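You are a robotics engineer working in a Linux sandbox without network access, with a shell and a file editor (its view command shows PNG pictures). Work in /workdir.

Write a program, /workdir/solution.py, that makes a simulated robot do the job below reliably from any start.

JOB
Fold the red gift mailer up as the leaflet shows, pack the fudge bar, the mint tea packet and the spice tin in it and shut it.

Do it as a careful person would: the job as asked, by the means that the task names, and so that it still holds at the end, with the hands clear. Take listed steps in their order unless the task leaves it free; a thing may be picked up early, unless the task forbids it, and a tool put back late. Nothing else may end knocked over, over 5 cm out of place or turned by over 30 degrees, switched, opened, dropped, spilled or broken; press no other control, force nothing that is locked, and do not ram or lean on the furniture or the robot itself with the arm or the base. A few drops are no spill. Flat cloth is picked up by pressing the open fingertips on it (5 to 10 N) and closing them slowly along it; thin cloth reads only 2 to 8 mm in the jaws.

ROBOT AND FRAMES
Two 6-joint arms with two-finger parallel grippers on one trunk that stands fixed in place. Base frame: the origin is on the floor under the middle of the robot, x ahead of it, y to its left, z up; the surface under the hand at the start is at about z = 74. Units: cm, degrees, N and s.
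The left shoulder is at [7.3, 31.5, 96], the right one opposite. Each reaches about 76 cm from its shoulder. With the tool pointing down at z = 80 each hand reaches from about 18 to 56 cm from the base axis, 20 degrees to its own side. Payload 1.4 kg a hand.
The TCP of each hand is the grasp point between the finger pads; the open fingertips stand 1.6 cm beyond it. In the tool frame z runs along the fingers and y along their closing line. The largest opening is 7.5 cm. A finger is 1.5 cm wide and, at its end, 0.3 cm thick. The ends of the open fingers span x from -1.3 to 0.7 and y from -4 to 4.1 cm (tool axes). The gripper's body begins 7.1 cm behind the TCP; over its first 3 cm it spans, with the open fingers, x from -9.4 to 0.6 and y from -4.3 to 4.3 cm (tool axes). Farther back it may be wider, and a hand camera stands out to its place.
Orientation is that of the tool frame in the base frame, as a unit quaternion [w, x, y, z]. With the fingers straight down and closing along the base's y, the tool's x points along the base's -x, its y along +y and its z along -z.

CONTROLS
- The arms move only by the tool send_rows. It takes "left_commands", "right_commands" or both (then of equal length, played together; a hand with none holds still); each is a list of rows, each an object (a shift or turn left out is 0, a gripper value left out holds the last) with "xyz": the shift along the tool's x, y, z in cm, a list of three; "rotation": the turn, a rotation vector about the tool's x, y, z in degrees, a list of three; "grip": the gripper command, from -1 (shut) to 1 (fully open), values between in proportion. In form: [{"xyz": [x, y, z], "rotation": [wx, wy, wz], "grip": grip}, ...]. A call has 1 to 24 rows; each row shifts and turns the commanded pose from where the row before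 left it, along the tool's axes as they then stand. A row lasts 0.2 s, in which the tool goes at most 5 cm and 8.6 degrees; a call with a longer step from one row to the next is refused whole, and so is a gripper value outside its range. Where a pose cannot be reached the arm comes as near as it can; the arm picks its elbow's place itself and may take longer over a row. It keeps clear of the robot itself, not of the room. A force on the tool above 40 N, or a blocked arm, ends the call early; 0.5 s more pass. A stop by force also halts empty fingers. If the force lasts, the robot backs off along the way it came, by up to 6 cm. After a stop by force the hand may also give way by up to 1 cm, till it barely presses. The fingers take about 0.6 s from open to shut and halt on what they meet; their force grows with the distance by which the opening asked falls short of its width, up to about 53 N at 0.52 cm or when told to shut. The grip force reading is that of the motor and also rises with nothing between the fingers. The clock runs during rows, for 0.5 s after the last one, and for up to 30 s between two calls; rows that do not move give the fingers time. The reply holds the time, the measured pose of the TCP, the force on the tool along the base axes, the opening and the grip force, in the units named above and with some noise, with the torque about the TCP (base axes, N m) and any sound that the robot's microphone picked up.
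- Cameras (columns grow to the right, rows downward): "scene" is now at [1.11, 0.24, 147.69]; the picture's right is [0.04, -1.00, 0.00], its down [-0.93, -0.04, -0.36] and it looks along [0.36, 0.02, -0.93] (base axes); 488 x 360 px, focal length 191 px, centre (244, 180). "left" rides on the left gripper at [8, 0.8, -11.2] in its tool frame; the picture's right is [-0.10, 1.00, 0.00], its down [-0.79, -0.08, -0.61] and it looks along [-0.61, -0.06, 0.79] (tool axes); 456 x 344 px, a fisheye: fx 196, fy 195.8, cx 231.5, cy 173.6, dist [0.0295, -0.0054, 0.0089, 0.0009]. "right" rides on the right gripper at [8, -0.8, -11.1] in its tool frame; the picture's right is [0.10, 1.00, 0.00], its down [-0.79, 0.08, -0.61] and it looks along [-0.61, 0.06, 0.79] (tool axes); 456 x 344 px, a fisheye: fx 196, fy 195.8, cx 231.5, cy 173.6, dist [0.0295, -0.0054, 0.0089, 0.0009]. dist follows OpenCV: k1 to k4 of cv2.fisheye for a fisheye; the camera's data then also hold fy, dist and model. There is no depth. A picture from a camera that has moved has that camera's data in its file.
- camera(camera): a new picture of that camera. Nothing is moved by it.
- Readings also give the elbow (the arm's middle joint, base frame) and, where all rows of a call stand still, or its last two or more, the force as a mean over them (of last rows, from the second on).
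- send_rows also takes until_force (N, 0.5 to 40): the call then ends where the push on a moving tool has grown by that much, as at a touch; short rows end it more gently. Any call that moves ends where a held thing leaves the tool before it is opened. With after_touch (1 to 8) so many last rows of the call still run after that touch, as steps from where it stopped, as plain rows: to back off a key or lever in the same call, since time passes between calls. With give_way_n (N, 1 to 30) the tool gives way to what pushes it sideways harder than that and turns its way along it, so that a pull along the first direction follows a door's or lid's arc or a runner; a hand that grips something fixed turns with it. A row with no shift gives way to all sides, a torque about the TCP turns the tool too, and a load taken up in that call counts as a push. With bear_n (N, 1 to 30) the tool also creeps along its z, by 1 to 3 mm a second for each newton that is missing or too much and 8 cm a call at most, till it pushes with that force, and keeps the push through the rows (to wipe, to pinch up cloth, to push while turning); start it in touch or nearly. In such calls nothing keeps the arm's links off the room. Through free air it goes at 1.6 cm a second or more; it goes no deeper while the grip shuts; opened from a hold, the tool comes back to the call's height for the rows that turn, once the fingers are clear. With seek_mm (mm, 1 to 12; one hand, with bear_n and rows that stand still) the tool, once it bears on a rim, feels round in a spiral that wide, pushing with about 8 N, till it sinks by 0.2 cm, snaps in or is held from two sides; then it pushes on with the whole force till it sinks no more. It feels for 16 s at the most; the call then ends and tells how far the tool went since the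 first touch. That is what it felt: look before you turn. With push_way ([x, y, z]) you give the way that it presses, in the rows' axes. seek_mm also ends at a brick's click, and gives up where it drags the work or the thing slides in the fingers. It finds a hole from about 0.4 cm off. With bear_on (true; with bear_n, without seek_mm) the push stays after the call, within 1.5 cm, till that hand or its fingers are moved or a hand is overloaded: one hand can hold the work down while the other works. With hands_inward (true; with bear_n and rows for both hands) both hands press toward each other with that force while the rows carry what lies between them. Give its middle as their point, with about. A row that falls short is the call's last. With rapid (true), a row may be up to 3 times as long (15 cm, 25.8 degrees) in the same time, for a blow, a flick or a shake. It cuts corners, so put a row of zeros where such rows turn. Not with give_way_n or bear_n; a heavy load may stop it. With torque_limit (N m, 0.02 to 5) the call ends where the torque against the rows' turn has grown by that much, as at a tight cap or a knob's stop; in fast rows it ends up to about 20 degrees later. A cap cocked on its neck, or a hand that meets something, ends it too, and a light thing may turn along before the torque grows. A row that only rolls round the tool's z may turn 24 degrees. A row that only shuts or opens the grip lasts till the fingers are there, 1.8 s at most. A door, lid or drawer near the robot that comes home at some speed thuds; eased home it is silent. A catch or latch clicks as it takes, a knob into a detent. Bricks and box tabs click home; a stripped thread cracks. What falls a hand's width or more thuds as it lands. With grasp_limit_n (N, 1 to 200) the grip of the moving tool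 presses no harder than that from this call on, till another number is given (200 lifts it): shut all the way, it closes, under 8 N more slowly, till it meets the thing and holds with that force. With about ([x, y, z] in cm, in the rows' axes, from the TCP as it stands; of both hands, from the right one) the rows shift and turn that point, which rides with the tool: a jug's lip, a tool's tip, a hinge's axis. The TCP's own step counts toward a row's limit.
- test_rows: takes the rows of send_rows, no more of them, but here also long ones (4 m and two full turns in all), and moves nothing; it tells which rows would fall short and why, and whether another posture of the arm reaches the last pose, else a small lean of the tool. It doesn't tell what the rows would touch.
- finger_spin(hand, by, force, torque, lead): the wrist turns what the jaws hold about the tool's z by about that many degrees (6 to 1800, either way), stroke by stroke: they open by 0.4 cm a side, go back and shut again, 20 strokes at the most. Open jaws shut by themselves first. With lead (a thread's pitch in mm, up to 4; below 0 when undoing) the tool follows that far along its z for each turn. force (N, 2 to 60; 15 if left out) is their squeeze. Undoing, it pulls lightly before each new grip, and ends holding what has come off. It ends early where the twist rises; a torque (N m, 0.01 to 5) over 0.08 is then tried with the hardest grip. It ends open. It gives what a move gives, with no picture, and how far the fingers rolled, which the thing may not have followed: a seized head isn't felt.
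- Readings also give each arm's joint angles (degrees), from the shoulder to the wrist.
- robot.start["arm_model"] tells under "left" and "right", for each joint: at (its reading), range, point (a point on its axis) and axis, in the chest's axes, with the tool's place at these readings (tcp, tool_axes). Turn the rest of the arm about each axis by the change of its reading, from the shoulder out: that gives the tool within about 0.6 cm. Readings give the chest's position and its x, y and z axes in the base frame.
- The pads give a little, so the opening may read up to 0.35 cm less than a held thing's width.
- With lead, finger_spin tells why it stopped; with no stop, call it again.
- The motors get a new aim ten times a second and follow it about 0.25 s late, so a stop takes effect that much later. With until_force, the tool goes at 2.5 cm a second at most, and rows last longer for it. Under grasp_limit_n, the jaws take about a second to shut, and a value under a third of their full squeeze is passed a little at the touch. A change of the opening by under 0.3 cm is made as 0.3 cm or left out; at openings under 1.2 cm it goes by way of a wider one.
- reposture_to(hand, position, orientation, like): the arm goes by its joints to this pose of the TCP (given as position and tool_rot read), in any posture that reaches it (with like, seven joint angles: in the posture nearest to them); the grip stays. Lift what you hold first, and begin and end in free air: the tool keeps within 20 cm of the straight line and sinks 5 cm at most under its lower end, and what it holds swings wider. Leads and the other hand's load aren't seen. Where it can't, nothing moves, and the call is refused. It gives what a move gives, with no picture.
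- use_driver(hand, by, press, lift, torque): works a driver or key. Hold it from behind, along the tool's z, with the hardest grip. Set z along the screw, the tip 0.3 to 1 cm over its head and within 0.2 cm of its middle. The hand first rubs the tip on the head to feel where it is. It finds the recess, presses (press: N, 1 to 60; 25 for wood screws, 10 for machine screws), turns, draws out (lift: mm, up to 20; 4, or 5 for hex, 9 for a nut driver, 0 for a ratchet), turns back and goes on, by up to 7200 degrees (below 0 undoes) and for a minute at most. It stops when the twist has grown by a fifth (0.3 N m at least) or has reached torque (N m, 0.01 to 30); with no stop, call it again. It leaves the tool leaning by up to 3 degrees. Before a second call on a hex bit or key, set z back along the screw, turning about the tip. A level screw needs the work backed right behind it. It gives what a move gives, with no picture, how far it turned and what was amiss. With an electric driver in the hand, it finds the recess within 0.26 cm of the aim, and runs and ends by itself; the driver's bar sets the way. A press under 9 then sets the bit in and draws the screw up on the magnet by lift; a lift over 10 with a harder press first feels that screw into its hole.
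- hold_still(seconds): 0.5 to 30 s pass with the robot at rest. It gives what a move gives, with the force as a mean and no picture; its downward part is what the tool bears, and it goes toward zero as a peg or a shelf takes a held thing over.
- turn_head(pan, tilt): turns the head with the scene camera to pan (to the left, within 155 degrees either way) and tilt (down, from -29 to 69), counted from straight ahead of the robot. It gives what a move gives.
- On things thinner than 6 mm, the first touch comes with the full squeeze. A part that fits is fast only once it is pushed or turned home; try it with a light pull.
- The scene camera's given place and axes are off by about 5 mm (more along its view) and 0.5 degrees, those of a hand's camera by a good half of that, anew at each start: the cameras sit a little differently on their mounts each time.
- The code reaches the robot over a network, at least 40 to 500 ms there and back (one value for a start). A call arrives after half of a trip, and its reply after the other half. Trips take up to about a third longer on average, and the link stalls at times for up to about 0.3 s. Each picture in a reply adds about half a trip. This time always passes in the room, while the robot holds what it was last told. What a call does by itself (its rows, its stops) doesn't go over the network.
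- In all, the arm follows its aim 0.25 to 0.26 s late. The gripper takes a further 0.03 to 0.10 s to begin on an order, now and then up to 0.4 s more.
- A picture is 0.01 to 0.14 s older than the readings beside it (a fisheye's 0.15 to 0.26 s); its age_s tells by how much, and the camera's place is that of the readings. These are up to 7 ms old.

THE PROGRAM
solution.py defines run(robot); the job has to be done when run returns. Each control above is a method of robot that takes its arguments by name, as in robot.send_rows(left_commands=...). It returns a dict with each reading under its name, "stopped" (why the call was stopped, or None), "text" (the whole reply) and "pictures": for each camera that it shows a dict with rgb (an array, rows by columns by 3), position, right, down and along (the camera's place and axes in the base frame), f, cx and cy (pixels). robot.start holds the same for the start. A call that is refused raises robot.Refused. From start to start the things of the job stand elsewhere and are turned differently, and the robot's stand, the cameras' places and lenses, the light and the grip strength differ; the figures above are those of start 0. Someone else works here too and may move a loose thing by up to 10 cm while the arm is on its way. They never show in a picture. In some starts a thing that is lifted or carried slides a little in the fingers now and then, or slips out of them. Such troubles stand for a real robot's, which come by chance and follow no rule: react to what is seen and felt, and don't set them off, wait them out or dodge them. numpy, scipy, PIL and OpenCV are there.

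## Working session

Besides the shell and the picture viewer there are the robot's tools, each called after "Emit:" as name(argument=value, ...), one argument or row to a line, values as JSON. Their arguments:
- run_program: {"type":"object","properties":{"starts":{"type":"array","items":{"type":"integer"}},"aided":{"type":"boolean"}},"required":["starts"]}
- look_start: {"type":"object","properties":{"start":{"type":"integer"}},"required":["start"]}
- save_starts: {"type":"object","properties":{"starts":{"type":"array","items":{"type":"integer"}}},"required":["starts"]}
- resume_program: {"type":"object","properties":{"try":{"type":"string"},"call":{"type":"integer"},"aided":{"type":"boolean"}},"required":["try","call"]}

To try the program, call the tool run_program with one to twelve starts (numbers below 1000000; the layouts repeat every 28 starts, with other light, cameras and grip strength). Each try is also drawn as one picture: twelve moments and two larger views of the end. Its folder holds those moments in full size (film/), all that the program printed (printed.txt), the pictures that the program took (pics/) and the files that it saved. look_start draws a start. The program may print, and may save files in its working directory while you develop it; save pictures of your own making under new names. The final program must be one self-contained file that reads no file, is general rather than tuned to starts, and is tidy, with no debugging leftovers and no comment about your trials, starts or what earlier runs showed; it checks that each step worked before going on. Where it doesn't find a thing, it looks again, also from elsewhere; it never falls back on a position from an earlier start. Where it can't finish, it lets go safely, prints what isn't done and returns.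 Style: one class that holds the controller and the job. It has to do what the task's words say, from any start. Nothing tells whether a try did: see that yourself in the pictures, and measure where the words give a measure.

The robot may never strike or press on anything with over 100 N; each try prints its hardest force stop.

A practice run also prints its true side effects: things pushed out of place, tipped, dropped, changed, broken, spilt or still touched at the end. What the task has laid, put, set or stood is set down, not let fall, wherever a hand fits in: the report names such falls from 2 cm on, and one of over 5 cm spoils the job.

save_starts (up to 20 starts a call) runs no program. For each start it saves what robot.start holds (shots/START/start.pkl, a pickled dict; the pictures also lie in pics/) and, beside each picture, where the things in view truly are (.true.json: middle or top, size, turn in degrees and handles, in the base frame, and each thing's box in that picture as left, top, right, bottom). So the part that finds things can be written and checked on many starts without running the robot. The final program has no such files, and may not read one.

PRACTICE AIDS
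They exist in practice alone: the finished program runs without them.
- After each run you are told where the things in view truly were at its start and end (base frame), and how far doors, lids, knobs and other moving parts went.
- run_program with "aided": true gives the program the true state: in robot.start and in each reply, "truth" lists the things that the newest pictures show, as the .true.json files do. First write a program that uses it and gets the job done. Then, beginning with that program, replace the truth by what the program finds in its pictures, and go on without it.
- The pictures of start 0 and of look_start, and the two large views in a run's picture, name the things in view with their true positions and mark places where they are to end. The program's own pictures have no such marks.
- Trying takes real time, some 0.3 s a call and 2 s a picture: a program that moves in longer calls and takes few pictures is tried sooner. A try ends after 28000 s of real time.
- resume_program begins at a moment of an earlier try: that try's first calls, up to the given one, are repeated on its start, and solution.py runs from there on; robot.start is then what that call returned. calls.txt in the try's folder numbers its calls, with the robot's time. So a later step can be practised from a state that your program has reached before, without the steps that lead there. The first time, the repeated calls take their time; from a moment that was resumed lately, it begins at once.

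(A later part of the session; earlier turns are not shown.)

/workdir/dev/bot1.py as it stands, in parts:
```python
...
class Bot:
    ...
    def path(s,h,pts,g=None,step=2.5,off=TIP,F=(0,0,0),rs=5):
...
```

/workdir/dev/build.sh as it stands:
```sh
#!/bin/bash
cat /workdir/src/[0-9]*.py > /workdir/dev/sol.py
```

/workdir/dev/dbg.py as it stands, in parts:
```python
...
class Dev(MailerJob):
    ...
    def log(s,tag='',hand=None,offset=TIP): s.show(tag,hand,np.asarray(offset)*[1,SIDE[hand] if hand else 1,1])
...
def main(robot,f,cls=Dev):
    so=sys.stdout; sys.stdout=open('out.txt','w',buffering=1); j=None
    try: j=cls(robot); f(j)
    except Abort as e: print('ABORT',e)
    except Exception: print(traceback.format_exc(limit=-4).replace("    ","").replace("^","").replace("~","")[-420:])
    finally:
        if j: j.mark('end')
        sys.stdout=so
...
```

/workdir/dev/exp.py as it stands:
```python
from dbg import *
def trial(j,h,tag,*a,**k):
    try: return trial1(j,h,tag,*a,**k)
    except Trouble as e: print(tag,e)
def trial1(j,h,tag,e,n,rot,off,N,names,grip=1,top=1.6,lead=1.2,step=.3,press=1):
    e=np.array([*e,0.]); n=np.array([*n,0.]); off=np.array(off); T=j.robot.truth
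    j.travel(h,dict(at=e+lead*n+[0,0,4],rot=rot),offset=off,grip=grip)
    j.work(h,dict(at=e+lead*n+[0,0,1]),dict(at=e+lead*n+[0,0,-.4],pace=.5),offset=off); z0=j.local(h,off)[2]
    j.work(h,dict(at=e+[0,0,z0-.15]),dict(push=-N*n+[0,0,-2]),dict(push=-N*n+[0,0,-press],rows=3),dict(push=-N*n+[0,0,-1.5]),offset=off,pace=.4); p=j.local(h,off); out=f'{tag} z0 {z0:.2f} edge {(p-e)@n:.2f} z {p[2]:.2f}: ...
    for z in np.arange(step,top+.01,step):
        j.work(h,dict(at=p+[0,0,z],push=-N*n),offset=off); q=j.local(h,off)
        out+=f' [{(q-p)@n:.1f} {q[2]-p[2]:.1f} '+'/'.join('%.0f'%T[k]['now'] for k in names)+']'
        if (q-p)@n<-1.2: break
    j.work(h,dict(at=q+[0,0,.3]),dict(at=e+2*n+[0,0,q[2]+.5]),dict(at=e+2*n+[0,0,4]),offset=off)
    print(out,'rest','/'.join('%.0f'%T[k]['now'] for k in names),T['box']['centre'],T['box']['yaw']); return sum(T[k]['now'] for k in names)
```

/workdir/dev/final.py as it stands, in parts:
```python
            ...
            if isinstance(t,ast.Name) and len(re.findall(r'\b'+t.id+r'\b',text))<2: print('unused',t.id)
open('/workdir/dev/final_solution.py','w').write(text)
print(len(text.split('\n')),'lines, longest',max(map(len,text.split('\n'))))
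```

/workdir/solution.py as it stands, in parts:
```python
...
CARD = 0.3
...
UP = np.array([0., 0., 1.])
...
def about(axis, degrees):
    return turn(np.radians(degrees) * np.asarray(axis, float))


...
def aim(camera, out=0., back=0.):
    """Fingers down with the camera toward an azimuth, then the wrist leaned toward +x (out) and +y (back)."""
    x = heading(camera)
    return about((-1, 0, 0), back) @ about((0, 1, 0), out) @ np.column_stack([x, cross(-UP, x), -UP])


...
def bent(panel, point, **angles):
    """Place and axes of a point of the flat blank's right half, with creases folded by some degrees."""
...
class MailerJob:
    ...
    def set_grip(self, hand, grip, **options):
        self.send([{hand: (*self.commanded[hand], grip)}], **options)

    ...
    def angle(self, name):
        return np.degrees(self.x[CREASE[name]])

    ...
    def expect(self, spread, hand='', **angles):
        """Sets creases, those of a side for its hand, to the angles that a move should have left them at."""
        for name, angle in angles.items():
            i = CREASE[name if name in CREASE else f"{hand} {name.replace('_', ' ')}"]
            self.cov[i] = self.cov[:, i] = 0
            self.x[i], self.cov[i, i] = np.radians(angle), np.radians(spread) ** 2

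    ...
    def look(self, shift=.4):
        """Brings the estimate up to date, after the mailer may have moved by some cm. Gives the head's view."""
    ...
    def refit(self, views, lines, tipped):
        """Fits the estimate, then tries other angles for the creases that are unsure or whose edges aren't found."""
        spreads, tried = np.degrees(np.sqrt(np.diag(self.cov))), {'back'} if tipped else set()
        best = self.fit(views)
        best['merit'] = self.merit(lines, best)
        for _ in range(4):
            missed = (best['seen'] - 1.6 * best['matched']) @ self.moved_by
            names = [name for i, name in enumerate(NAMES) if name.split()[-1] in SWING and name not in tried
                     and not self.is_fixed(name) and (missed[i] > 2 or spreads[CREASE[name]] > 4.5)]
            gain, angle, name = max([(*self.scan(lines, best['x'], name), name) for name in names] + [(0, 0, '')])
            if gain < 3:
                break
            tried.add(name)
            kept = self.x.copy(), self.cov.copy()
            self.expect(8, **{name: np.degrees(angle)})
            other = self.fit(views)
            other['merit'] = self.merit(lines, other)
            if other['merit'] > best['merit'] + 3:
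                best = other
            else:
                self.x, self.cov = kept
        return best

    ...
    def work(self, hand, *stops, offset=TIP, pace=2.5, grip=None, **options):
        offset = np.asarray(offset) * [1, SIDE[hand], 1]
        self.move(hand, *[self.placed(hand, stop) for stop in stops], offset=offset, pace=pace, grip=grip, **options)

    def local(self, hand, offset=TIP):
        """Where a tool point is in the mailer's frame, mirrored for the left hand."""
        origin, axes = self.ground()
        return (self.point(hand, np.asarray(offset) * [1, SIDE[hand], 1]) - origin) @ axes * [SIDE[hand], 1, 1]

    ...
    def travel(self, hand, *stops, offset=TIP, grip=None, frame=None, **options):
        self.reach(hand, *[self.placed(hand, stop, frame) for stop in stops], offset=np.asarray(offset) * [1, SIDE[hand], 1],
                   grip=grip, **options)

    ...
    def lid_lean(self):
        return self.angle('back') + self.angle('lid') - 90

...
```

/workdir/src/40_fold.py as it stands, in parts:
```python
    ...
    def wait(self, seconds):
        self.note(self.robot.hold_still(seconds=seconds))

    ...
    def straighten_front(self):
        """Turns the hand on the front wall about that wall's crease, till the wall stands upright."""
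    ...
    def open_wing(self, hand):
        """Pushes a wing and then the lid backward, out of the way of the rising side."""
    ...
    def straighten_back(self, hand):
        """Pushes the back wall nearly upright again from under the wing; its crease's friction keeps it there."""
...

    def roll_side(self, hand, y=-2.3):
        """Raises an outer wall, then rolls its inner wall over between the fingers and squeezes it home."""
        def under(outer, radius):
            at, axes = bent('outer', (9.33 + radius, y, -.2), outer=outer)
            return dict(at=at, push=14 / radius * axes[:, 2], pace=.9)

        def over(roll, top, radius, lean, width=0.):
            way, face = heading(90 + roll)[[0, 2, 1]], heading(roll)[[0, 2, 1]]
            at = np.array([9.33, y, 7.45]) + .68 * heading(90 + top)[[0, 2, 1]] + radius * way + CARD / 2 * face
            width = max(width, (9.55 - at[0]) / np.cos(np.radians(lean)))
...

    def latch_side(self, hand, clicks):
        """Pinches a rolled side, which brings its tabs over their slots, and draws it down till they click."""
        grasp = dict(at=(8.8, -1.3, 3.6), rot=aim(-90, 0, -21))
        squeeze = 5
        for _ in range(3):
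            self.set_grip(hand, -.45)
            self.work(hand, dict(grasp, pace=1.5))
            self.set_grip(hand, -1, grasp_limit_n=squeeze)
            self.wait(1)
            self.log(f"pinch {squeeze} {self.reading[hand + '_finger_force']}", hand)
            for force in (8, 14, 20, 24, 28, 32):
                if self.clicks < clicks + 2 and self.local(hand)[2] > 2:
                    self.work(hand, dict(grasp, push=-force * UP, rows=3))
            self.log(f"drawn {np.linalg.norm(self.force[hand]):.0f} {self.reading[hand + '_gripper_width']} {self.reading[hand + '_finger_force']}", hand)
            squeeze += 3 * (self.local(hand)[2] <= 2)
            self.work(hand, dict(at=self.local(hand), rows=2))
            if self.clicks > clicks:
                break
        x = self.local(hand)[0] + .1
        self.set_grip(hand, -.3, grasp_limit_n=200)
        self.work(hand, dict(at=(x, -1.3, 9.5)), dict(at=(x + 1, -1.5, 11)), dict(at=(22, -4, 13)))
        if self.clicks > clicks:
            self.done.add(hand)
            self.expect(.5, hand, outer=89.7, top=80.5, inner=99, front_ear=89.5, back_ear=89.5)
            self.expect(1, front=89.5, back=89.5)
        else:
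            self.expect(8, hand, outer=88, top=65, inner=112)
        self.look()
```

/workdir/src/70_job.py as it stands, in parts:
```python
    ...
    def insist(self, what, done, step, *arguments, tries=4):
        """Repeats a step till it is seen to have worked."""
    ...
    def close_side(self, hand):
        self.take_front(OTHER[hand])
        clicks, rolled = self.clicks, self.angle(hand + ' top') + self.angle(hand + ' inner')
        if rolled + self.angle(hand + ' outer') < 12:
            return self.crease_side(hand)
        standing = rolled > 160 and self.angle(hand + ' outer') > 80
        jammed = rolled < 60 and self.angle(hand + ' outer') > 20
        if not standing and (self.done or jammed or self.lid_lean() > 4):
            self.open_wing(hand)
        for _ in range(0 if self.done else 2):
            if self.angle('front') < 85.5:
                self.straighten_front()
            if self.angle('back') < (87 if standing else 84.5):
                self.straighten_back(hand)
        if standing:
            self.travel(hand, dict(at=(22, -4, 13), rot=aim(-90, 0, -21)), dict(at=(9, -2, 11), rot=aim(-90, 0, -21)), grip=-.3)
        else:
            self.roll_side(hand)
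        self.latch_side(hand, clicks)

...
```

```bash
cd /workdir; cp v/final_099.py solution.py; cat runs/102_start76/out.txt | grep -v "^==" | sed 's/ | [0-9.,-]* -[0-9]* t[0-9]*/ |/; s/ lbe=[-0-9?]*//' | cut -c1-150
```

```text
222 >> the right back ear is not in | front=66 back=101 lid=6 flap=4? rbe=-42
227 L take_front<fold_ear [] | front=66 back=101 lid=6 rbe=-42?
234 L take_front<fold_ear [back+5 lid-8] | front=86 back=93 lid=6 rbe=-43?
234 front held 0.21 d -3.2,-6.2,4.2 at -3.4,-5.9,4.1 F 3,1,11 | front=86 back=93 lid=6 rbe=-43?
240 L lean_back<fold_ear [] | front=86 back=81 lid=5 rbe=-42
242  . 0.0,-0.0,0.0 d 10.8,11.9,1.1 at 10.9,11.9,1.0 F 1,0,4 | front=86 back=81 lid=6 rbe=-42
243  . 1.7,-1.7,0.4 d 11.3,9.1,1.1 at 12.0,8.8,0.8 F 1,8,-4 | front=86 back=83 lid=6 rbe=-24
244  . 1.0,-2.2,0.5 d 12.4,8.0,1.2 at 12.5,7.2,0.9 F -0,7,-5 | front=86 back=83 lid=5 rbe=-6
245  . 0.1,-2.4,0.5 d 13.0,6.7,1.4 at 13.0,6.0,0.9 F 1,9,-4 | front=86 back=83 lid=5 rbe=8
246  . -0.8,-2.3,0.5 d 13.0,5.2,1.5 at 13.0,4.4,1.2 F 2,5,-4 | front=86 back=83 lid=5 rbe=27
247  . -1.5,-1.8,0.4 d 12.6,3.8,1.6 at 12.4,3.0,1.4 F 3,7,-4 | front=86 back=83 lid=5 rbe=46
248  . -2.1,-1.2,0.2 d 11.6,2.7,1.8 at 11.4,2.1,1.5 F 3,7,-3 | front=86 back=83 lid=5 rbe=60
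249  . -2.4,-0.4,-0.2 d 10.4,2.0,1.8 at 10.2,0.5,1.3 F 3,2,-5 | front=86 back=81 lid=6 rbe=70
250  . -2.1,0.4,-0.6 d 8.9,1.7,1.9 at 8.8,0.4,1.3 F 2,3,-4 | front=86 back=81 lid=4 rbe=84
251  . -1.6,1.0,-0.7 d 7.4,2.0,1.8 at 7.4,0.6,1.1 F 0,0,-4 | front=86 back=80 lid=5 rbe=98
252  . -1.1,1.4,-0.7 d 6.2,2.8,1.7 at 6.3,2.0,0.9 F 3,-1,3 | front=87 back=72 lid=5 rbe=105
258 over d 5.7,3.5,1.7 at 5.6,3.0,1.0 F 3,-7,5 | front=88 back=66 lid=6 rbe=122
259 held d 5.7,3.5,1.7 at 5.5,3.1,1.0 F 2,-7,4 | front=88 back=66 lid=6 rbe=123
260  . -0.0,0.0,-0.0 d 6.6,2.5,1.8 at 7.0,2.7,1.1 F -0,-1,-5 | front=89 back=66 lid=5 rbe=88
261  . -0.0,0.0,-0.0 d 7.9,1.9,1.8 at 8.2,2.5,1.3 F -1,-1,-5 | front=89 back=66 lid=4 rbe=76
262  . -0.0,0.0,-0.0 d 9.4,1.7,1.9 at 9.6,2.4,1.6 F -1,-4,3 | front=88 back=71 lid=5 rbe=70
263  . -0.0,-0.0,-0.0 d 10.8,2.1,1.8 at 11.0,3.0,1.6 F -1,-4,4 | front=86 back=80 lid=5 rbe=71
264  . 0.0,0.0,0.0 d 19.8,2.1,4.8 at 20.1,2.9,4.6 F -2,-4,3 | front=86 back=80 lid=5 rbe=71
268 L fold_ear<step2 [rbe+10] | front=86 back=80 lid=5 rbe=71
268 >> the right back ear is not in | front=86 back=80 lid=4 rbe=71
270  . -0.0,-0.0,-0.0 d 10.9,3.8,1.9 at 11.0,3.5,1.6 F 0,0,2 | front=86 back=80 lid=4 rbe=71
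271  . -2.4,-0.4,-0.2 d 10.4,2.0,2.0 at 9.9,1.3,1.8 F 1,5,-5 | front=86 back=80 lid=4 rbe=79
272  . -2.3,-0.0,-0.4 d 9.8,1.9,2.0 at 9.5,1.2,1.6 F 1,5,-5 | front=86 back=80 lid=4 rbe=83
273  . -2.2,0.3,-0.5 d 9.3,1.8,2.0 at 9.0,1.5,1.6 F 2,5,-5 | front=86 back=80 lid=4 rbe=90
274  . -2.0,0.5,-0.6 d 8.7,1.8,2.0 at 8.6,1.5,1.5 F 2,4,-5 | front=86 back=80 lid=4 rbe=94
275  . -1.8,0.8,-0.7 d 8.1,1.9,2.0 at 8.1,2.0,1.6 F 2,3,-5 | front=86 back=80 lid=4 rbe=102
276  . -1.6,1.0,-0.7 d 7.6,2.1,2.0 at 7.7,2.1,1.5 F 2,3,-5 | front=86 back=80 lid=4 rbe=108
277  . -1.4,1.1,-0.7 d 7.1,2.3,1.9 at 7.3,2.5,1.5 F 1,3,-2 | front=86 back=80 lid=4 rbe=116
278  . -1.2,1.3,-0.7 d 6.6,2.6,1.9 at 6.8,2.8,1.5 F 3,1,2 | front=86 back=80 lid=6 rbe=125
279  . -1.0,1.5,-0.7 d 6.2,2.9,1.8 at 6.4,3.1,1.5 F 3,1,3 | front=86 back=80 lid=6 rbe=135
280  . -0.8,1.6,-0.8 d 5.8,3.4,1.8 at 6.0,3.5,1.3 F 3,-3,5 | front=86 back=80 lid=6 rbe=144
281 over d 5.3,4.1,1.7 at 5.6,4.1,1.2 F 3,-5,4 | front=86 back=80 lid=6 rbe=159
282 held d 5.3,4.1,1.7 at 5.5,4.1,1.1 F 2,-4,5 | front=86 back=80 lid=6 rbe=160
283  . -0.0,0.0,-0.0 d 6.2,3.0,1.8 at 6.5,2.8,1.2 F -1,3,-6 | front=86 back=80 lid=6 rbe=131
284  . -0.0,0.0,-0.0 d 7.5,2.1,2.0 at 7.8,2.9,1.8 F -1,-2,-4 | front=86 back=80 lid=4 rbe=110
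285  . -0.0,0.0,-0.0 d 9.2,1.8,2.0 at 9.4,2.6,1.8 F -1,-4,3 | front=86 back=80 lid=4 rbe=95
286  . -0.0,-0.0,-0.0 d 10.8,2.2,1.9 at 11.0,3.1,1.8 F -1,-3,3 | front=86 back=80 lid=4 rbe=95
287  . 0.0,0.0,0.0 d 19.8,2.2,4.9 at 20.1,2.9,4.7 F -2,-5,4 | front=86 back=80 lid=5 rbe=95
291 L fold_ear<step2 [rbe-4] | front=86 back=80 lid=5 rbe=95
291 >> the right front ear is not in | front=86 back=80 lid=5 rbe=95
295 over d 5.7,-3.4,1.6 at 5.8,-3.5,1.1 F 1,4,-4 | front=86 back=80 lid=5? rfe=158 rbe=95
296 held d 5.7,-3.4,1.6 at 5.8,-3.5,1.2 F -0,4,-5 | front=86 back=80 lid=5? rfe=158 rbe=95
301 L fold_ear<step2 [rbe-5] | front=86 back=80 lid=4? rfe=93 rbe=95
301 >> the right side is not latched | front=86 back=80 lid=4? rfe=93 rbe=95
303 seated d 24.2,-3.0,0.0 at 24.2,-3.0,0.2 F 7,-3,7 | front=86 back=80 lid=4? rfe=93 rbe=95
304 lifted d 21.1,-3.0,6.1 at 21.0,-2.9,5.9 F 2,5,-1 | front=86 back=80 lid=5 rfe=93 rbe=95 rt=16 ri=40
311 L crease_side<close_side [rt-4 ri+5] | front=86 back=80 lid=6 rfe=93 rbe=89? rt=4 ri=20
311 >> the right side is not latched | front=86 back=80 lid=6 rfe=93 rbe=89? rt=4 ri=20
313 straight d 7.6,6.7,3.3 at 7.7,6.5,3.0 F 1,7,-5 | front=86 back=92 lid=6 rfe=93 rbe=95 rt=4 ri=20
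318 L straighten_back<close_side [rt-4 ri+5] | front=86 back=92 lid=6 rfe=93 rbe=89? rt=4 ri=20
320 under d 19.0,-2.3,1.1 at 19.1,-2.6,0.8 F 3,3,-5 | front=86 back=92 lid=6 rfe=93 rbe=95 ro=6 rt=10 ri=30
321 up d 10.0,-2.3,6.6 at 11.0,-2.0,5.8 F 8,2,-6 | front=86 back=92 lid=6 rfe=93 rbe=95 ro=70 rt=-8 ri=-2
321 TROUBLE the right hand is caught | front=86 back=92 lid=6 rfe=93 rbe=95 ro=70 rt=-8 ri=-2
330 L insist<insist [ro-5 ri+9] | front=84 back=90 lid=6 rfe=93 rbe=89? ro=32 ri=10
330 >> the right side is not latched | front=84 back=90 lid=6 rfe=93 rbe=89? ro=32 ri=10
334 L take_front<close_side [] | front=83 back=91 lid=5 rfe=93 rbe=89? ro=29? ri=16?
340 L take_front<close_side [lbe-4 rbe-7] | front=87 back=91 lid=5 rfe=93 rbe=95 ro=30? ri=15?
340 front held 0.22 d -3.3,-5.9,4.2 at -3.7,-5.9,4.0 F 1,-2,15 | front=87 back=91 lid=5 rfe=93 rbe=95 ro=30? ri=15?
342 opened d 12.7,6.9,13.6 at 13.0,7.2,13.4 F -2,-7,2 | front=88 back=76 lid=5 rfe=93 rbe=95 rw=-3 ro=32 ri=10
343 leaned d 7.2,6.1,13.5 at 7.8,6.9,13.6 F 0,-6,2 | front=90 back=67 lid=4 rfe=93 rbe=95 rw=-5 ro=26 ri=10?
348 L open_wing<close_side [back+8 lid-10 lbe-4 rw-8] | front=87 back=80 lid=3 lw=-7? rfe=93 rbe=89? rw=-2 ro=26 ri=9
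STOP 350 stopped in row 5 (right hand): the force on the tool passed  [-0.9, -0.4, 2.7] [-1.5, 1.9, 1.0]
350 TROUBLE stopped in row 5 (right hand): the force on the tool passed its limit at 40 N (the readings are from after the stop); the commanded pose i
361 L insist<insist [back+10 lid-13 lw-6 rw-6] | front=84 back=78 lid=7 rfe=93 rbe=89? ro=26 ri=9
361 >> the right side is not latched | front=84 back=78 lid=7 rfe=93 rbe=89? ro=26 ri=9
365 L take_front<close_side [back+6 lid-7 lw-6 ro-5 rt+8] | front=83 back=80 lid=4 rfe=92? rbe=88? rw=-5? ro=28 rt=-7 ri=9
371 L take_front<close_side [back+4 lid-6 lw-6 rbe-7] | front=87 back=81 lid=4 rfe=93 rbe=95 rw=-4? ro=24? ri=10?
371 front held 0.21 d -3.4,-5.6,4.2 at -3.7,-5.8,3.9 F 1,-1,14 | front=87 back=81 lid=4 rfe=93 rbe=95 rw=-4? ro=24? ri=10?
373 opened d 12.7,8.7,13.2 at 12.9,8.8,13.4 F 1,-7,3 | front=90 back=68 lid=4 rfe=93 rbe=95 rw=-6 ro=26 ri=9
374 leaned d 7.2,7.7,13.3 at 7.6,8.5,13.6 F 0,-7,2 | front=92 back=59 lid=3 rfe=93 rbe=95 rw=-6 ro=26 ri=9?
379 L open_wing<close_side [] | front=87 back=80 lid=4 lw=-4? rfe=93 rbe=90? rw=-2 ro=25 ri=9
381 straight d 7.6,6.9,3.3 at 7.5,6.6,3.1 F 3,7,-4 | front=88 back=92 lid=4 lw=-4? rfe=93 rbe=95 rw=-2 ro=26 ri=19
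386 L straighten_back<close_side [-0.6,-0.1,-0.0 tip5 back+4 rbe-5 rw-4 ro+5 ri-5] | front=93 back=91 lid=5 flap=3? lw=-4? rfe=93 rbe=95 ro=23 rt=-2 r
NOTE 388 right hand out of reach, approached as far as the arm can row 1 (row 1: the arm would meet the robot's body; short by 2.3 cm and 3.0 degrees)
388 TROUBLE right hand out of reach, approached as far as the arm can: row 1 (row 1: the arm would meet the robot's body; short by 2.3 cm and 3.0 degr
NOTE 391 right hand out of reach, approached as far as the arm can row 2 (row 2: the arm would meet the robot's body; short by 1.1 cm and 0.0 degrees)
399 L insist<insist [back+5 lid-5 ri-6] | front=84 back=80 lid=6 flap=-4? rfe=93 rbe=90? ro=21 ri=13
399 >> the right side is not latched | front=84 back=80 lid=6 flap=-4? rfe=93 rbe=90? ro=21 ri=13
403 L take_front<close_side [lbe-4] | front=83 back=82 lid=5 rfe=93 rbe=90? rw=-4? ro=22? ri=8?
410 L take_front<close_side [rbe-4] | front=87 back=82 lid=5 flap=-3? rfe=93 rbe=94 rw=-3? ro=22? ri=9?
410 front held 0.21 d -3.4,-5.9,4.2 at -3.9,-5.8,3.8 F 0,-4,14 | front=87 back=82 lid=5 flap=-3? rfe=93 rbe=94 rw=-3? ro=22? ri=9?
412 opened d 12.7,8.7,13.3 at 13.0,9.0,13.3 F -0,-8,2 | front=89 back=68 lid=4 flap=-3? rfe=93 rbe=94 rw=-6 ro=21 ri=13
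413 leaned d 7.2,7.9,13.3 at 7.7,8.7,13.6 F 0,-6,2 | front=91 back=60 lid=3 rfe=93 rbe=94 rw=-6 ro=21 ri=13?
418 L open_wing<close_side [] | front=87 back=80 lid=4 flap=-2? lw=-2? rfe=93 rbe=90? ro=20 ri=13
420 straight d 7.6,7.2,3.3 at 7.9,7.0,3.6 F 4,7,-3 | front=87 back=84 lid=4 flap=-2? lw=-2? rfe=93 rbe=94 rw=-2 rt=12 ri=53
425 L straighten_back<close_side [rbe-5 ro+8 ri-20] | front=87 back=84 lid=4 flap=-2? rfe=93 rbe=94 ro=14 ri=18
427 under d 19.0,-2.3,1.1 at 19.1,-2.4,1.0 F 3,3,-5 | front=87 back=84 lid=4? flap=-2? rfe=93 rbe=94 ro=17 ri=21
428 up d 10.0,-2.3,6.6 at 9.8,-2.4,6.8 F 2,4,-5 | front=88 back=84 lid=4 flap=-2? rfe=93 rbe=94 ro=84 ri=24
429 8 2.98 d 9.3,-2.3,9.6 at 9.0,-2.3,9.8 F -2,-0,-4 | front=88 back=84 lid=4 flap=-2? rfe=93 rbe=94 ro=87 ri=24
430 35 3.58 d 8.3,-2.3,9.5 at 7.8,-2.5,9.5 F 3,1,-2 | front=88 back=84 lid=5 flap=-2? rfe=93 rbe=94 ro=90 rt=9 ri=37
431 55 3.58 d 7.7,-2.3,9.0 at 7.5,-2.6,9.1 F 3,1,1 | front=88 back=84 lid=4 flap=-2? rfe=93 rbe=94 ro=90 rt=16 ri=50
432 75 3.58 d 7.3,-2.3,8.4 at 7.1,-2.6,8.2 F 2,2,1 | front=88 back=84 lid=4 flap=-2? rfe=93 rbe=94 ro=90 rt=45 ri=51
433 100 2.76 d 7.0,-2.3,7.5 at 7.0,-2.6,7.1 F 2,-3,5 | front=88 back=84 lid=4 flap=-2? rfe=93 rbe=94 ro=89 rt=81 ri=50
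434 120 3.07 d 6.7,-2.3,6.5 at 6.5,-2.8,6.2 F 2,-4,4 | front=88 back=85 lid=4 flap=-2? rfe=91 rbe=89 ro=88 rt=87 ri=48
435 135 3.37 d 6.1,-2.3,5.1 at 5.8,-2.7,5.0 F 3,-4,3 | front=88 back=85 lid=4 flap=-2? rfe=89 rbe=89 ro=89 rt=94 ri=48
436 150 3.4 d 6.3,-2.3,3.7 at 5.8,-2.4,3.7 F 3,-1,3 | front=88 back=85 lid=3 flap=-2? rfe=89 rbe=89 ro=89 rt=95 ri=57
439 squeezed 0.87 d 8.6,-1.3,1.1 at 8.4,-1.2,1.3 F -6,3,-3 | front=88 back=85 lid=4 flap=-2? rfe=90 rbe=90 ro=90 rt=71 ri=109
pos 0.75 0.92/11.4 0.92/10.7
pos 0.68 0.87/37.3 0.87/36.9
pos 0.6 0.87/39.1 0.87/38.8
lim 14 0.92/9.3 0.92/9.2
lim 18 0.91/17.1 0.91/17.4
two 0.92/12.6 0.91/17.2 0.91/17.2
down 0.88/37.0 0.88/36.9 0.88/36.8
pos 0.75 0.92/9.6 0.92/9.9
pos 0.68 0.9/21.6 0.9/22.5
pos 0.6 0.88/37.7 0.88/37.5
lim 14 0.9/25.3 0.9/25.5
lim 18 0.88/35.4 0.88/35.7
two 0.91/19.5 0.91/19.3 0.91/19.5
down 0.88/37.2 0.88/37.2 0.88/37.3
pos 0.75 0.88/35.8 0.88/35.2
pos 0.68 0.88/35.9 0.88/35.7
NOTE 499 heard click, click
SOUND 499 heard: click, click
pos 0.6 0.88/37.9 0.88/38.6
lim 14 0.92/10.0 0.92/10.1
lim 18 0.92/15.4 0.92/15.4
two 0.9/25.3 0.9/25.7 0.9/25.9
down 0.88/38.1 0.88/37.2 0.88/38.6
ABORT grip
```

```bash
cd /workdir; python3 - <<'E'
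import sys; sys.path.insert(0,'/workdir/dev'); from ed import *
sub('src/70_job.py',"""        jammed = rolled < 60 and self.angle(hand + ' outer') > 20
        if not standing and (self.done or jammed or self.lid_lean() > 4):
            self.open_wing(hand)
        for _ in range(0 if self.done else 2):
            if self.angle('front') < 85.5:
                self.straighten_front()
            if self.angle('back') < (87 if standing else 84.5):
                self.straighten_back(hand)
""","""        sprung = not standing and self.angle(hand + ' outer') > 18
        if self.done and not standing:
            self.open_wing(hand)
        for _ in range(0 if self.done else 2):
            if self.angle('front') < 85.5:
                self.straighten_front()
            if self.angle('back') < (85 if standing else 77 if sprung else 84.5):
                self.straighten_back(hand)
        if not self.done and not standing and rolled < 60:
            self.ease_lid(hand, 6.6 if sprung else 6)
""")
sub('src/40_fold.py',"""    def roll_side(self, hand, y=-2.3):
""","""    def ease_lid(self, hand, y):
        \"\"\"Tips the lid and the loose back wall backward till the wing stands at y, or the rising side would catch on it.\"\"\"
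        back, wing = self.angle('back'), self.angle(hand + ' wing')
        now = bent('wing', (12, 19, CARD / 2), back=back, lid=self.angle('lid'), wing=wing)[0][1]
        if now < y - .25:
            self.travel(hand, dict(at=(18, -1, 14), rot=about(UP, -55) @ aim(-90, 58)), grip=-1)
            self.work(hand, dict(at=(12, now - 2.5, 13.3)), dict(at=(12, y - .85, 13.3), pace=.5), dict(rows=2))
            self.log('eased', hand)
            self.work(hand, dict(at=(12, 1.5, 13.3)), dict(at=(20, -1, 13)))
            self.expect(3, back=back - np.degrees((y - now) / 13.3))
            self.look()

    def roll_side(self, hand, y=-2.3):
""","""    def latch_side(self, hand, clicks):
""","""    def pinch_side(self, hand, grasp):
        \"\"\"Pinches with about 19 N, since less slips on the inner wall and more clamps it. A first touch may overshoot.\"\"\"
        for _ in range(5):
            self.set_grip(hand, -.45)
            self.work(hand, dict(grasp, pace=1.5))
            for limit in (5, 18):
                self.set_grip(hand, -1, grasp_limit_n=limit)
                self.wait(1)
                self.log(f"pinch {limit} {self.reading[hand + '_finger_force']}", hand)
            if self.reading[hand + '_finger_force'] < 23.5:
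                return

    def latch_side(self, hand, clicks):
""","""        squeeze = 5
        for _ in range(3):
            self.set_grip(hand, -.45)
            self.work(hand, dict(grasp, pace=1.5))
            self.set_grip(hand, -1, grasp_limit_n=squeeze)
            self.wait(1)
            self.log(f"pinch {squeeze} {self.reading[hand + '_finger_force']}", hand)
            for force in (8, 14, 20, 24, 28, 32):
""","""        for _ in range(4):
            self.pinch_side(hand, grasp)
            for force in (8, 14, 20, 24, 28, 32, 35):
""","""            squeeze += 3 * (self.local(hand)[2] <= 2)
""","")
E
bash dev/build.sh
cat > dev/stub3.py <<'E'
import sys; sys.path.insert(0,'/workdir/dev')
from exp import *
def job(j):
    j.patience=5; j.shut=False
    h='right'
    for wall in ('back','front'): j.insist(f'the {h} {wall} ear is not in', lambda: j.angle(f'{h} {wall} ear') > 82, j.fold_ear, h, wall); j.trace=()
    j.insist(f'the {h} side is not latched', lambda: h in j.done, j.close_side, h, tries=6)
def run(robot): main(robot,job)
E
cp dev/stub3.py solution.py; python3 dev/final.py
```

```text
2045 lines, longest 137
```

Emit:
resume_program(
  try="101_start76",
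  call=222,
  aided=true,
)

```text
start 76: the program ran to its end; ended at 580 s after 109 calls; force stops 0; side effects: treats front is still touched; picture: runs/103_start76/film.png
truly, at the start (base frame, cm): red gift mailer middle [38.2, 6.9, 74.1], turned -80.0 degrees; fudge bar middle [50.4, 51.1, 74.9], turned -28.0 degrees; red gift mailer inside top [38.6, 7.0, 74.3], turned -80.0 degrees; mint tea packet middle [41.6, 39.3, 74.9], turned 45.0 degrees; spice tin middle [49.2, -27.5, 74.9], turned 59.0 degrees; red gift mailer right front ear middle [31.2, -6.0, 74.1], turned to -0.0 degrees (shut 90.0, open 0.0); red gift mailer front wall middle [29.1, 5.3, 74.1], turned to -0.0 degrees (shut 90.0, open 0.0); red gift mailer right outer wall middle [40.5, -5.9, 74.1], turned to -0.0 degrees (shut 90.0, open 0.0); red gift mailer right wall top middle [41.1, -9.8, 74.1], turned to 0.0 degrees (shut 90.0, open 0.0); red gift mailer right inner wall middle [41.8, -13.7, 74.1], turned to 0.0 degrees (shut 90.0, open 0.0); red gift mailer left front ear middle [27.2, 16.7, 74.1], turned to -0.0 degrees (shut 90.0, open 0.0); red gift mailer right back ear middle [49.2, -2.9, 74.1], turned to 0.0 degrees (shut 90.0, open 0.0); red gift mailer back wall middle [47.4, 8.5, 74.1], turned to -0.0 degrees (shut 90.0, open 0.0); red gift mailer left outer wall middle [36.0, 19.7, 74.1], turned to -0.0 degrees (shut 90.0, open 0.0); red gift mailer left inner wall middle [34.7, 27.5, 74.1], turned to 0.0 degrees (shut 90.0, open 0.0); red gift mailer left wall top middle [35.3, 23.6, 74.1], turned to 0.0 degrees (shut 90.0, open 0.0)
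truly, at the end (base frame, cm): red gift mailer middle [38.7, 0.5, 74.2], turned -90.0 degrees; red gift mailer inside top [39.1, 0.5, 74.3], turned -90.0 degrees; mint tea packet middle [41.1, 42.7, 74.9], turned 22.0 degrees; spice tin middle [54.2, -37.1, 74.9], turned 50.0 degrees; red gift mailer front wall middle [32.9, 0.5, 77.8], turned to 86.8 degrees (shut 90.0, open 0.0); red gift mailer left front ear middle [32.8, 12.0, 77.7], turned to -0.8 degrees (shut 90.0, open 0.0); red gift mailer left outer wall middle [38.7, 13.5, 74.2], turned to 0.4 degrees (shut 90.0, open 0.0); red gift mailer back wall middle [44.5, 0.5, 77.8], turned to 87.8 degrees (shut 90.0, open 0.0); red gift mailer right front ear middle [35.5, -8.5, 77.8], turned to 89.5 degrees (shut 90.0, open 0.0); red gift mailer left wall top middle [38.7, 17.5, 74.2], turned to 0.0 degrees (shut 90.0, open 0.0); red gift mailer right inner wall middle [38.8, -8.2, 78.0], turned to 98.8 degrees (shut 90.0, open 0.0); red gift mailer lid middle [44.4, 0.5, 86.9], turned to 5.0 degrees (shut 90.0, open 0.0); red gift mailer left back ear middle [45.9, 11.6, 77.6], turned to -34.0 degrees (shut 90.0, open 0.0); red gift mailer right wall top middle [38.8, -8.5, 81.5], turned to 80.5 degrees (shut 90.0, open 0.0); red gift mailer left lid wing middle [44.4, 11.4, 86.9], turned to 0.0 degrees (shut 90.0, open 0.0); red gift mailer right outer wall middle [38.8, -8.9, 77.8], turned to 89.7 degrees (shut 90.0, open 0.0)
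truly, parts that move: red gift mailer right front ear turns from 90 (shut) to 0 (open) degrees: -0 at the start, -0.8 to 158.1 on the way, 89.5 at the end; red gift mailer front wall turns from 90 (shut) to 0 (open) degrees: -0 at the start, -0 to 88.4 on the way, 86.8 at the end; red gift mailer right outer wall turns from 90 (shut) to 0 (open) degrees: -0 at the start, -0 to 90.5 on the way, 89.7 at the end; red gift mailer right wall top turns from 90 (shut) to 0 (open) degrees: 0 at the start, 0 to 98.2 on the way, 80.5 at the end; red gift mailer right inner wall turns from 90 (shut) to 0 (open) degrees: 0 at the start, 0 to 110.8 on the way, 98.8 at the end; red gift mailer left front ear turns from 90 (shut) to 0 (open) degrees: -0 at the start, -0.8 to -0 on the way, -0.8 at the end; red gift mailer right back ear turns from 90 (shut) to 0 (open) degrees: 0 at the start, -42.4 to 159.5 on the way, 89.5 at the end; red gift mailer back wall turns from 90 (shut) to 0 (open) degrees: -0 at the start, -0 to 101.1 on the way, 87.8 at the end
```

```bash
cd /workdir; cp dev/final_solution.py solution.py; cat runs/103_start76/out.txt | grep -v "^==" | sed 's/ | [0-9.,-]* -[0-9]* t[0-9]*/ |/; s/ lbe=[-0-9?]*//' | cut -c1-150
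```

```text
222 >> the right back ear is not in | front=66 back=101 lid=6 flap=4? rbe=-42
227 L take_front<fold_ear [] | front=66 back=101 lid=6 rbe=-42?
234 L take_front<fold_ear [back+4 lid-7] | front=86 back=94 lid=6 rbe=-43?
234 front held 0.21 d -3.1,-6.1,4.2 at -3.4,-5.9,4.1 F 3,1,11 | front=86 back=94 lid=6 rbe=-43?
240 L lean_back<fold_ear [] | front=86 back=81 lid=5 rbe=-42
249 over d 5.7,3.5,1.7 at 5.5,2.8,1.0 F 2,-8,4 | front=88 back=67 lid=6 rbe=123
250 held d 5.7,3.5,1.7 at 5.5,2.9,1.0 F 2,-7,4 | front=88 back=66 lid=6 rbe=124
255 L fold_ear<step2 [rbe+4] | front=86 back=80 lid=5 rbe=69
255 >> the right back ear is not in | front=86 back=80 lid=4 rbe=69
259 over d 5.3,4.1,1.7 at 5.7,4.1,1.2 F 3,-5,5 | front=86 back=80 lid=6 rbe=159
260 held d 5.3,4.1,1.7 at 5.6,4.2,1.2 F 2,-4,5 | front=86 back=80 lid=6 rbe=159
265 L fold_ear<step2 [] | front=86 back=80 lid=4 rbe=94
265 >> the right front ear is not in | front=86 back=80 lid=4 rbe=94
269 over d 5.7,-3.4,1.6 at 5.9,-3.5,1.2 F 0,4,-5 | front=86 back=80 lid=4? rfe=158 rbe=94
270 held d 5.7,-3.4,1.6 at 5.8,-3.5,1.2 F 0,3,-4 | front=86 back=80 lid=4? rfe=158 rbe=94
275 L fold_ear<step2 [rbe-5] | front=86 back=80 lid=4? rfe=93 rbe=94
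275 >> the right side is not latched | front=86 back=80 lid=4? rfe=93 rbe=94
277 seated d 24.2,-3.0,0.0 at 24.2,-3.0,0.2 F 7,-5,6 | front=86 back=80 lid=4? rfe=93 rbe=94
278 lifted d 21.1,-3.0,6.1 at 20.9,-3.0,5.8 F 2,5,1 | front=86 back=80 lid=5 rfe=93 rbe=94 rt=17 ri=40
285 L crease_side<close_side [rt-5 ri+6] | front=86 back=80 lid=6 rfe=93 rbe=89? rt=5 ri=19
285 >> the right side is not latched | front=86 back=80 lid=6 rfe=93 rbe=89? rt=5 ri=19
287 straight d 7.6,6.7,3.3 at 7.6,6.4,3.0 F 1,8,-4 | front=86 back=92 lid=6 rfe=93 rbe=94 rt=5 ri=19
292 L straighten_back<close_side [rt-5 ri+6] | front=86 back=92 lid=6 rfe=93 rbe=89? rt=5 ri=19
294 eased d 12.0,5.1,13.3 at 12.2,5.0,13.0 F 0,-6,1 | front=86 back=88 lid=6 rfe=93 rbe=94 rt=5 ri=19
299 L ease_lid<close_side [rt-4 ri+5] | front=86 back=88 lid=6 rfe=93 rbe=90? rt=5 ri=19
301 under d 19.0,-2.3,1.1 at 19.2,-2.7,0.7 F 4,3,-3 | front=86 back=88 lid=6 rfe=93 rbe=94 ro=5 rt=10 ri=29
302 up d 10.0,-2.3,6.6 at 9.9,-2.3,6.6 F 2,4,-4 | front=87 back=88 lid=6 rfe=93 rbe=94 ro=81 rt=5 ri=19
303 8 2.97 d 9.3,-2.3,9.6 at 9.2,-2.3,9.5 F -1,-2,-5 | front=87 back=88 lid=6 rfe=93 rbe=94 ro=86 rt=5 ri=19
304 35 3.57 d 8.3,-2.3,9.5 at 8.0,-2.7,9.3 F 4,4,-1 | front=87 back=88 lid=6 rfe=93 rbe=94 ro=91 rt=13 ri=27
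305 55 3.58 d 7.7,-2.3,9.0 at 7.7,-2.7,9.0 F 5,1,2 | front=87 back=88 lid=6 rfe=93 rbe=94 ro=91 rt=23 ri=34
306 75 3.58 d 7.3,-2.3,8.4 at 7.2,-2.8,8.1 F 2,0,1 | front=87 back=88 lid=6 rfe=93 rbe=94 ro=90 rt=60 ri=34
307 100 2.76 d 7.0,-2.3,7.5 at 7.0,-2.8,6.9 F 2,-5,5 | front=87 back=88 lid=6 rfe=93 rbe=93 ro=90 rt=98 ri=34
308 120 3.07 d 6.7,-2.3,6.5 at 6.5,-2.8,6.1 F 2,-4,3 | front=87 back=88 lid=6 rfe=91 rbe=91 ro=89 rt=98 ri=38
309 135 3.37 d 6.1,-2.3,5.1 at 5.6,-2.6,5.0 F 3,-3,4 | front=87 back=88 lid=6 rfe=90 rbe=90 ro=89 rt=98 ri=44
310 150 3.4 d 6.3,-2.3,3.7 at 5.7,-2.3,3.6 F 2,-3,3 | front=87 back=88 lid=6 rfe=90 rbe=90 ro=89 rt=98 ri=54
313 squeezed 0.85 d 8.6,-1.3,1.1 at 8.3,-1.2,1.1 F -6,4,-2 | front=87 back=87 lid=6 rfe=89 rbe=89 ro=90 rt=69 ri=111
317 pinch 5 19.2 d 8.8,-1.3,3.6 at 8.4,-1.2,3.6 F -2,0,1 | front=87 back=87 lid=6 rfe=90 rbe=89 ro=90 rt=70 ri=110
319 pinch 18 19.2 d 8.8,-1.3,3.6 at 8.4,-1.2,3.6 F -1,0,-1 | front=87 back=87 lid=6 rfe=90 rbe=89 ro=90 rt=70 ri=110
NOTE 324 heard click, click
SOUND 324 heard: click, click
324 drawn 28 0.91 20.1 d 8.8,-1.3,3.6 at 8.7,-1.9,3.0 F -2,1,24 | front=87 back=87 lid=6 rfe=90 rbe=89 ro=90 rt=81 ri=100
331 L latch_side<close_side [] | front=87 back=88 lid=5 rfe=90 rbe=90? ro=90 rt=81 ri=99
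```

```bash
cd /workdir; sed -i 's/(12, y - .85, 13.3)/(12, y - .55, 13.3)/' src/40_fold.py; bash dev/build.sh; python3 dev/final.py; cp dev/final_solution.py solution.py; cp solution.py v/final_104.py; python3 -c "import ast;ast.parse(open('solution.py').read())"; grep -c "self.log\|truth" solution.py; grep -n "print(" solution.py
```

```text
2045 lines, longest 137
1
2032:        print(f"Stopped because {reason}. Not done: {', '.join(left) or 'park the hands'}.")
2036:            print('The hands could not be parked.')
```

Emit:
run_program(
  starts=[84,85,86,87,88,89,90,91,92,93,94,95],
)

```text
start 84: the program ran to its end; ended at 1136 s after 599 calls; force stops 0; side effects: none; picture: runs/104_start84/film.png
truly, at the start (base frame, cm): red gift mailer middle [32.0, 9.2, 74.1], turned -108.0 degrees; fudge bar middle [42.1, 36.6, 74.9], turned 139.0 degrees; red gift mailer inside top [32.4, 9.0, 74.3], turned -108.0 degrees; mint tea packet middle [54.6, 30.0, 74.9], turned -149.0 degrees; spice tin middle [58.2, -20.1, 74.9], turned -178.0 degrees; red gift mailer right outer wall middle [28.0, -3.2, 74.1], turned to -0.0 degrees (shut 90.0, open 0.0); red gift mailer right wall top middle [26.8, -7.0, 74.1], turned to 0.0 degrees (shut 90.0, open 0.0); red gift mailer right inner wall middle [25.6, -10.7, 74.1], turned to 0.0 degrees (shut 90.0, open 0.0); red gift mailer right front ear middle [19.7, 1.0, 74.1], turned to -0.0 degrees (shut 90.0, open 0.0); red gift mailer right back ear middle [37.2, -4.6, 74.1], turned to 0.0 degrees (shut 90.0, open 0.0); red gift mailer front wall middle [23.2, 12.0, 74.1], turned to -0.0 degrees (shut 90.0, open 0.0); red gift mailer back wall middle [40.9, 6.3, 74.1], turned to -0.0 degrees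 (shut 90.0, open 0.0); red gift mailer left front ear middle [26.8, 22.9, 74.1], turned to -0.0 degrees (shut 90.0, open 0.0); red gift mailer right lid wing middle [46.2, -6.9, 74.1], turned to 0.0 degrees (shut 90.0, open 0.0); red gift mailer left wall top middle [37.2, 25.3, 74.1], turned to 0.0 degrees (shut 90.0, open 0.0); red gift mailer left outer wall middle [36.0, 21.5, 74.1], turned to -0.0 degrees (shut 90.0, open 0.0)
truly, at the end (base frame, cm): red gift mailer middle [40.7, 0.3, 74.1], turned -89.0 degrees; red gift mailer right wall top middle [40.9, -8.7, 81.5], turned to 80.3 degrees (shut 90.0, open 0.0); red gift mailer right outer wall middle [40.9, -9.1, 77.8], turned to 89.7 degrees (shut 90.0, open 0.0); red gift mailer left wall top middle [40.5, 9.3, 81.5], turned to 80.7 degrees (shut 90.0, open 0.0); red gift mailer right inner wall middle [40.9, -8.4, 78.0], turned to 99.1 degrees (shut 90.0, open 0.0); red gift mailer left outer wall middle [40.5, 9.6, 77.8], turned to 89.7 degrees (shut 90.0, open 0.0); red gift mailer right lid wing middle [41.1, -7.4, 78.5], turned to 100.2 degrees (shut 90.0, open 0.0); red gift mailer left inner wall middle [40.5, 8.9, 78.0], turned to 98.7 degrees (shut 90.0, open 0.0); red gift mailer left lid wing middle [40.7, 8.1, 78.5], turned to 98.5 degrees (shut 90.0, open 0.0)
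truly, parts that move: red gift mailer right outer wall turns from 90 (shut) to 0 (open) degrees: -0 at the start, -0 to 90.4 on the way, 89.7 at the end; red gift mailer right wall top turns from 90 (shut) to 0 (open) degrees: 0 at the start, 0 to 99.2 on the way, 80.3 at the end; red gift mailer right inner wall turns from 90 (shut) to 0 (open) degrees: 0 at the start, 0 to 110.2 on the way, 99.1 at the end; red gift mailer right front ear turns from 90 (shut) to 0 (open) degrees: -0 at the start, -8.5 to 153.3 on the way, 89.5 at the end; red gift mailer right back ear turns from 90 (shut) to 0 (open) degrees: 0 at the start, -73.1 to 153.9 on the way, 89.5 at the end; red gift mailer front wall turns from 90 (shut) to 0 (open) degrees: -0 at the start, -0 to 139.2 on the way, 89.4 at the end; red gift mailer back wall turns from 90 (shut) to 0 (open) degrees: -0 at the start, -0 to 160.8 on the way, 90.9 at the end; red gift mailer left front ear turns from 90 (shut) to 0 (open) degrees: -0 at the start, -8.5 to 156.5 on the way, 89.5 at the end

start 85: the program ran to its end; ended at 1119 s after 647 calls; force stops 0; side effects: none; picture: runs/104_start85/film.png
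truly, at the start (base frame, cm): red gift mailer middle [37.6, -14.2, 74.1], turned 31.0 degrees; fudge bar middle [45.9, 25.7, 74.9], turned -28.0 degrees; red gift mailer inside top [37.4, -13.9, 74.3], turned 31.0 degrees; mint tea packet middle [32.8, 25.8, 74.9], turned -66.0 degrees; spice tin middle [37.2, -45.2, 74.9], turned 127.0 degrees; red gift mailer lid middle [28.1, 1.5, 74.1], turned to -0.0 degrees (shut 90.0, open 0.0); red gift mailer tuck flap middle [23.5, 9.0, 74.1], turned to -0.0 degrees (shut 90.0, open 0.0); red gift mailer right lid wing middle [37.4, 7.1, 74.1], turned to 0.0 degrees (shut 90.0, open 0.0); red gift mailer left lid wing middle [18.8, -4.2, 74.1], turned to 0.0 degrees (shut 90.0, open 0.0); red gift mailer back wall middle [32.8, -6.3, 74.1], turned to -0.0 degrees (shut 90.0, open 0.0); red gift mailer left front ear middle [32.5, -28.1, 74.1], turned to -0.0 degrees (shut 90.0, open 0.0); red gift mailer left outer wall middle [26.5, -21.0, 74.1], turned to -0.0 degrees (shut 90.0, open 0.0); red gift mailer right back ear middle [42.7, -0.4, 74.1], turned to 0.0 degrees (shut 90.0, open 0.0); red gift mailer left wall top middle [23.1, -23.1, 74.1], turned to 0.0 degrees (shut 90.0, open 0.0); red gift mailer left back ear middle [23.0, -12.4, 74.1], turned to 0.0 degrees (shut 90.0, open 0.0); red gift mailer front wall middle [42.4, -22.2, 74.1], turned to 0.0 degrees (shut 90.0, open 0.0)
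truly, at the end (base frame, cm): red gift mailer middle [41.1, 0.0, 74.1], turned -88.0 degrees; red gift mailer left wall top middle [40.9, 9.0, 81.5], turned to 80.5 degrees (shut 90.0, open 0.0); red gift mailer right wall top middle [41.4, -9.0, 81.5], turned to 80.2 degrees (shut 90.0, open 0.0); red gift mailer left outer wall middle [40.8, 9.3, 77.8], turned to 89.7 degrees (shut 90.0, open 0.0); red gift mailer right outer wall middle [41.4, -9.4, 77.8], turned to 89.7 degrees (shut 90.0, open 0.0); red gift mailer left inner wall middle [40.9, 8.6, 78.0], turned to 98.9 degrees (shut 90.0, open 0.0); red gift mailer right inner wall middle [41.4, -8.7, 78.0], turned to 99.2 degrees (shut 90.0, open 0.0); red gift mailer left lid wing middle [41.1, 7.7, 78.6], turned to 99.7 degrees (shut 90.0, open 0.0); red gift mailer right lid wing middle [41.6, -7.7, 78.6], turned to 100.8 degrees (shut 90.0, open 0.0)
truly, parts that move: red gift mailer lid turns from 90 (shut) to 0 (open) degrees: -0 at the start, -48.4 to 91.5 on the way, 91.5 at the end; red gift mailer tuck flap turns from 90 (shut) to 0 (open) degrees: -0 at the start, -0 to 122.8 on the way, 88.2 at the end; red gift mailer right lid wing turns from 90 (shut) to 0 (open) degrees: 0 at the start, 0 to 172 on the way, 100.8 at the end; red gift mailer left lid wing turns from 90 (shut) to 0 (open) degrees: 0 at the start, -26.3 to 170.6 on the way, 99.7 at the end; red gift mailer back wall turns from 90 (shut) to 0 (open) degrees: -0 at the start, -0 to 161.7 on the way, 90.9 at the end; red gift mailer left front ear turns from 90 (shut) to 0 (open) degrees: -0 at the start, -11.2 to 160.7 on the way, 89.5 at the end; red gift mailer left outer wall turns from 90 (shut) to 0 (open) degrees: -0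 at the start, -0 to 90.4 on the way, 89.7 at the end; red gift mailer right back ear turns from 90 (shut) to 0 (open) degrees: 0 at the start, -45.6 to 161.5 on the way, 89.5 at the end

start 86: the program ran to its end; ended at 1001 s after 581 calls; force stops 0; side effects: none; picture: runs/104_start86/film.png
truly, at the start (base frame, cm): red gift mailer middle [32.4, 10.6, 74.1], turned -82.0 degrees; fudge bar middle [23.9, 38.5, 74.9], turned -154.0 degrees; red gift mailer inside top [32.8, 10.7, 74.3], turned -82.0 degrees; mint tea packet middle [40.3, 44.9, 74.9], turned -33.0 degrees; spice tin middle [33.3, -22.5, 74.9], turned -150.0 degrees; red gift mailer right front ear middle [24.9, -2.1, 74.1], turned to -0.0 degrees (shut 90.0, open 0.0); red gift mailer front wall middle [23.2, 9.3, 74.1], turned to -0.0 degrees (shut 90.0, open 0.0); red gift mailer right outer wall middle [34.1, -2.3, 74.1], turned to -0.0 degrees (shut 90.0, open 0.0); red gift mailer right wall top middle [34.7, -6.2, 74.1], turned to 0.0 degrees (shut 90.0, open 0.0); red gift mailer right inner wall middle [35.2, -10.1, 74.1], turned to 0.0 degrees (shut 90.0, open 0.0); red gift mailer right back ear middle [43.0, 0.4, 74.1], turned to 0.0 degrees (shut 90.0, open 0.0); red gift mailer back wall middle [41.6, 11.9, 74.1], turned to -0.0 degrees (shut 90.0, open 0.0); red gift mailer left front ear middle [21.7, 20.8, 74.1], turned to -0.0 degrees (shut 90.0, open 0.0); red gift mailer left inner wall middle [29.5, 31.3, 74.1], turned to 0.0 degrees (shut 90.0, open 0.0); red gift mailer left wall top middle [30.1, 27.4, 74.1], turned to 0.0 degrees (shut 90.0, open 0.0); red gift mailer left outer wall middle [30.6, 23.5, 74.1], turned to -0.0 degrees (shut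 90.0, open 0.0)
truly, at the end (base frame, cm): red gift mailer middle [39.7, -1.0, 74.1], turned -89.0 degrees; red gift mailer right wall top middle [39.9, -10.0, 81.5], turned to 80.5 degrees (shut 90.0, open 0.0); red gift mailer left wall top middle [39.6, 8.0, 81.5], turned to 80.3 degrees (shut 90.0, open 0.0); red gift mailer right outer wall middle [39.9, -10.3, 77.8], turned to 89.7 degrees (shut 90.0, open 0.0); red gift mailer left outer wall middle [39.6, 8.3, 77.8], turned to 89.7 degrees (shut 90.0, open 0.0); red gift mailer right inner wall middle [39.9, -9.6, 78.0], turned to 98.9 degrees (shut 90.0, open 0.0); red gift mailer left inner wall middle [39.6, 7.6, 78.0], turned to 99.1 degrees (shut 90.0, open 0.0); red gift mailer right lid wing middle [40.1, -8.8, 78.5], turned to 97.3 degrees (shut 90.0, open 0.0); red gift mailer left lid wing middle [39.8, 6.8, 78.5], turned to 99.3 degrees (shut 90.0, open 0.0)
truly, parts that move: red gift mailer right front ear turns from 90 (shut) to 0 (open) degrees: -0 at the start, -11.6 to 157.2 on the way, 89.5 at the end; red gift mailer front wall turns from 90 (shut) to 0 (open) degrees: -0 at the start, -0 to 140.7 on the way, 89.4 at the end; red gift mailer right outer wall turns from 90 (shut) to 0 (open) degrees: -0 at the start, -0 to 90.4 on the way, 89.7 at the end; red gift mailer right wall top turns from 90 (shut) to 0 (open) degrees: 0 at the start, 0 to 98.6 on the way, 80.5 at the end; red gift mailer right inner wall turns from 90 (shut) to 0 (open) degrees: 0 at the start, 0 to 110.7 on the way, 98.9 at the end; red gift mailer right back ear turns from 90 (shut) to 0 (open) degrees: 0 at the start, -75.7 to 152.8 on the way, 89.5 at the end; red gift mailer back wall turns from 90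 (shut) to 0 (open) degrees: -0 at the start, -0 to 161.6 on the way, 90.9 at the end; red gift mailer left front ear turns from 90 (shut) to 0 (open) degrees: -0 at the start, -11.6 to 159.7 on the way, 89.5 at the end

start 87: the program ran to its end; ended at 1293 s after 613 calls; force stops 0; side effects: none; picture: runs/104_start87/film.png
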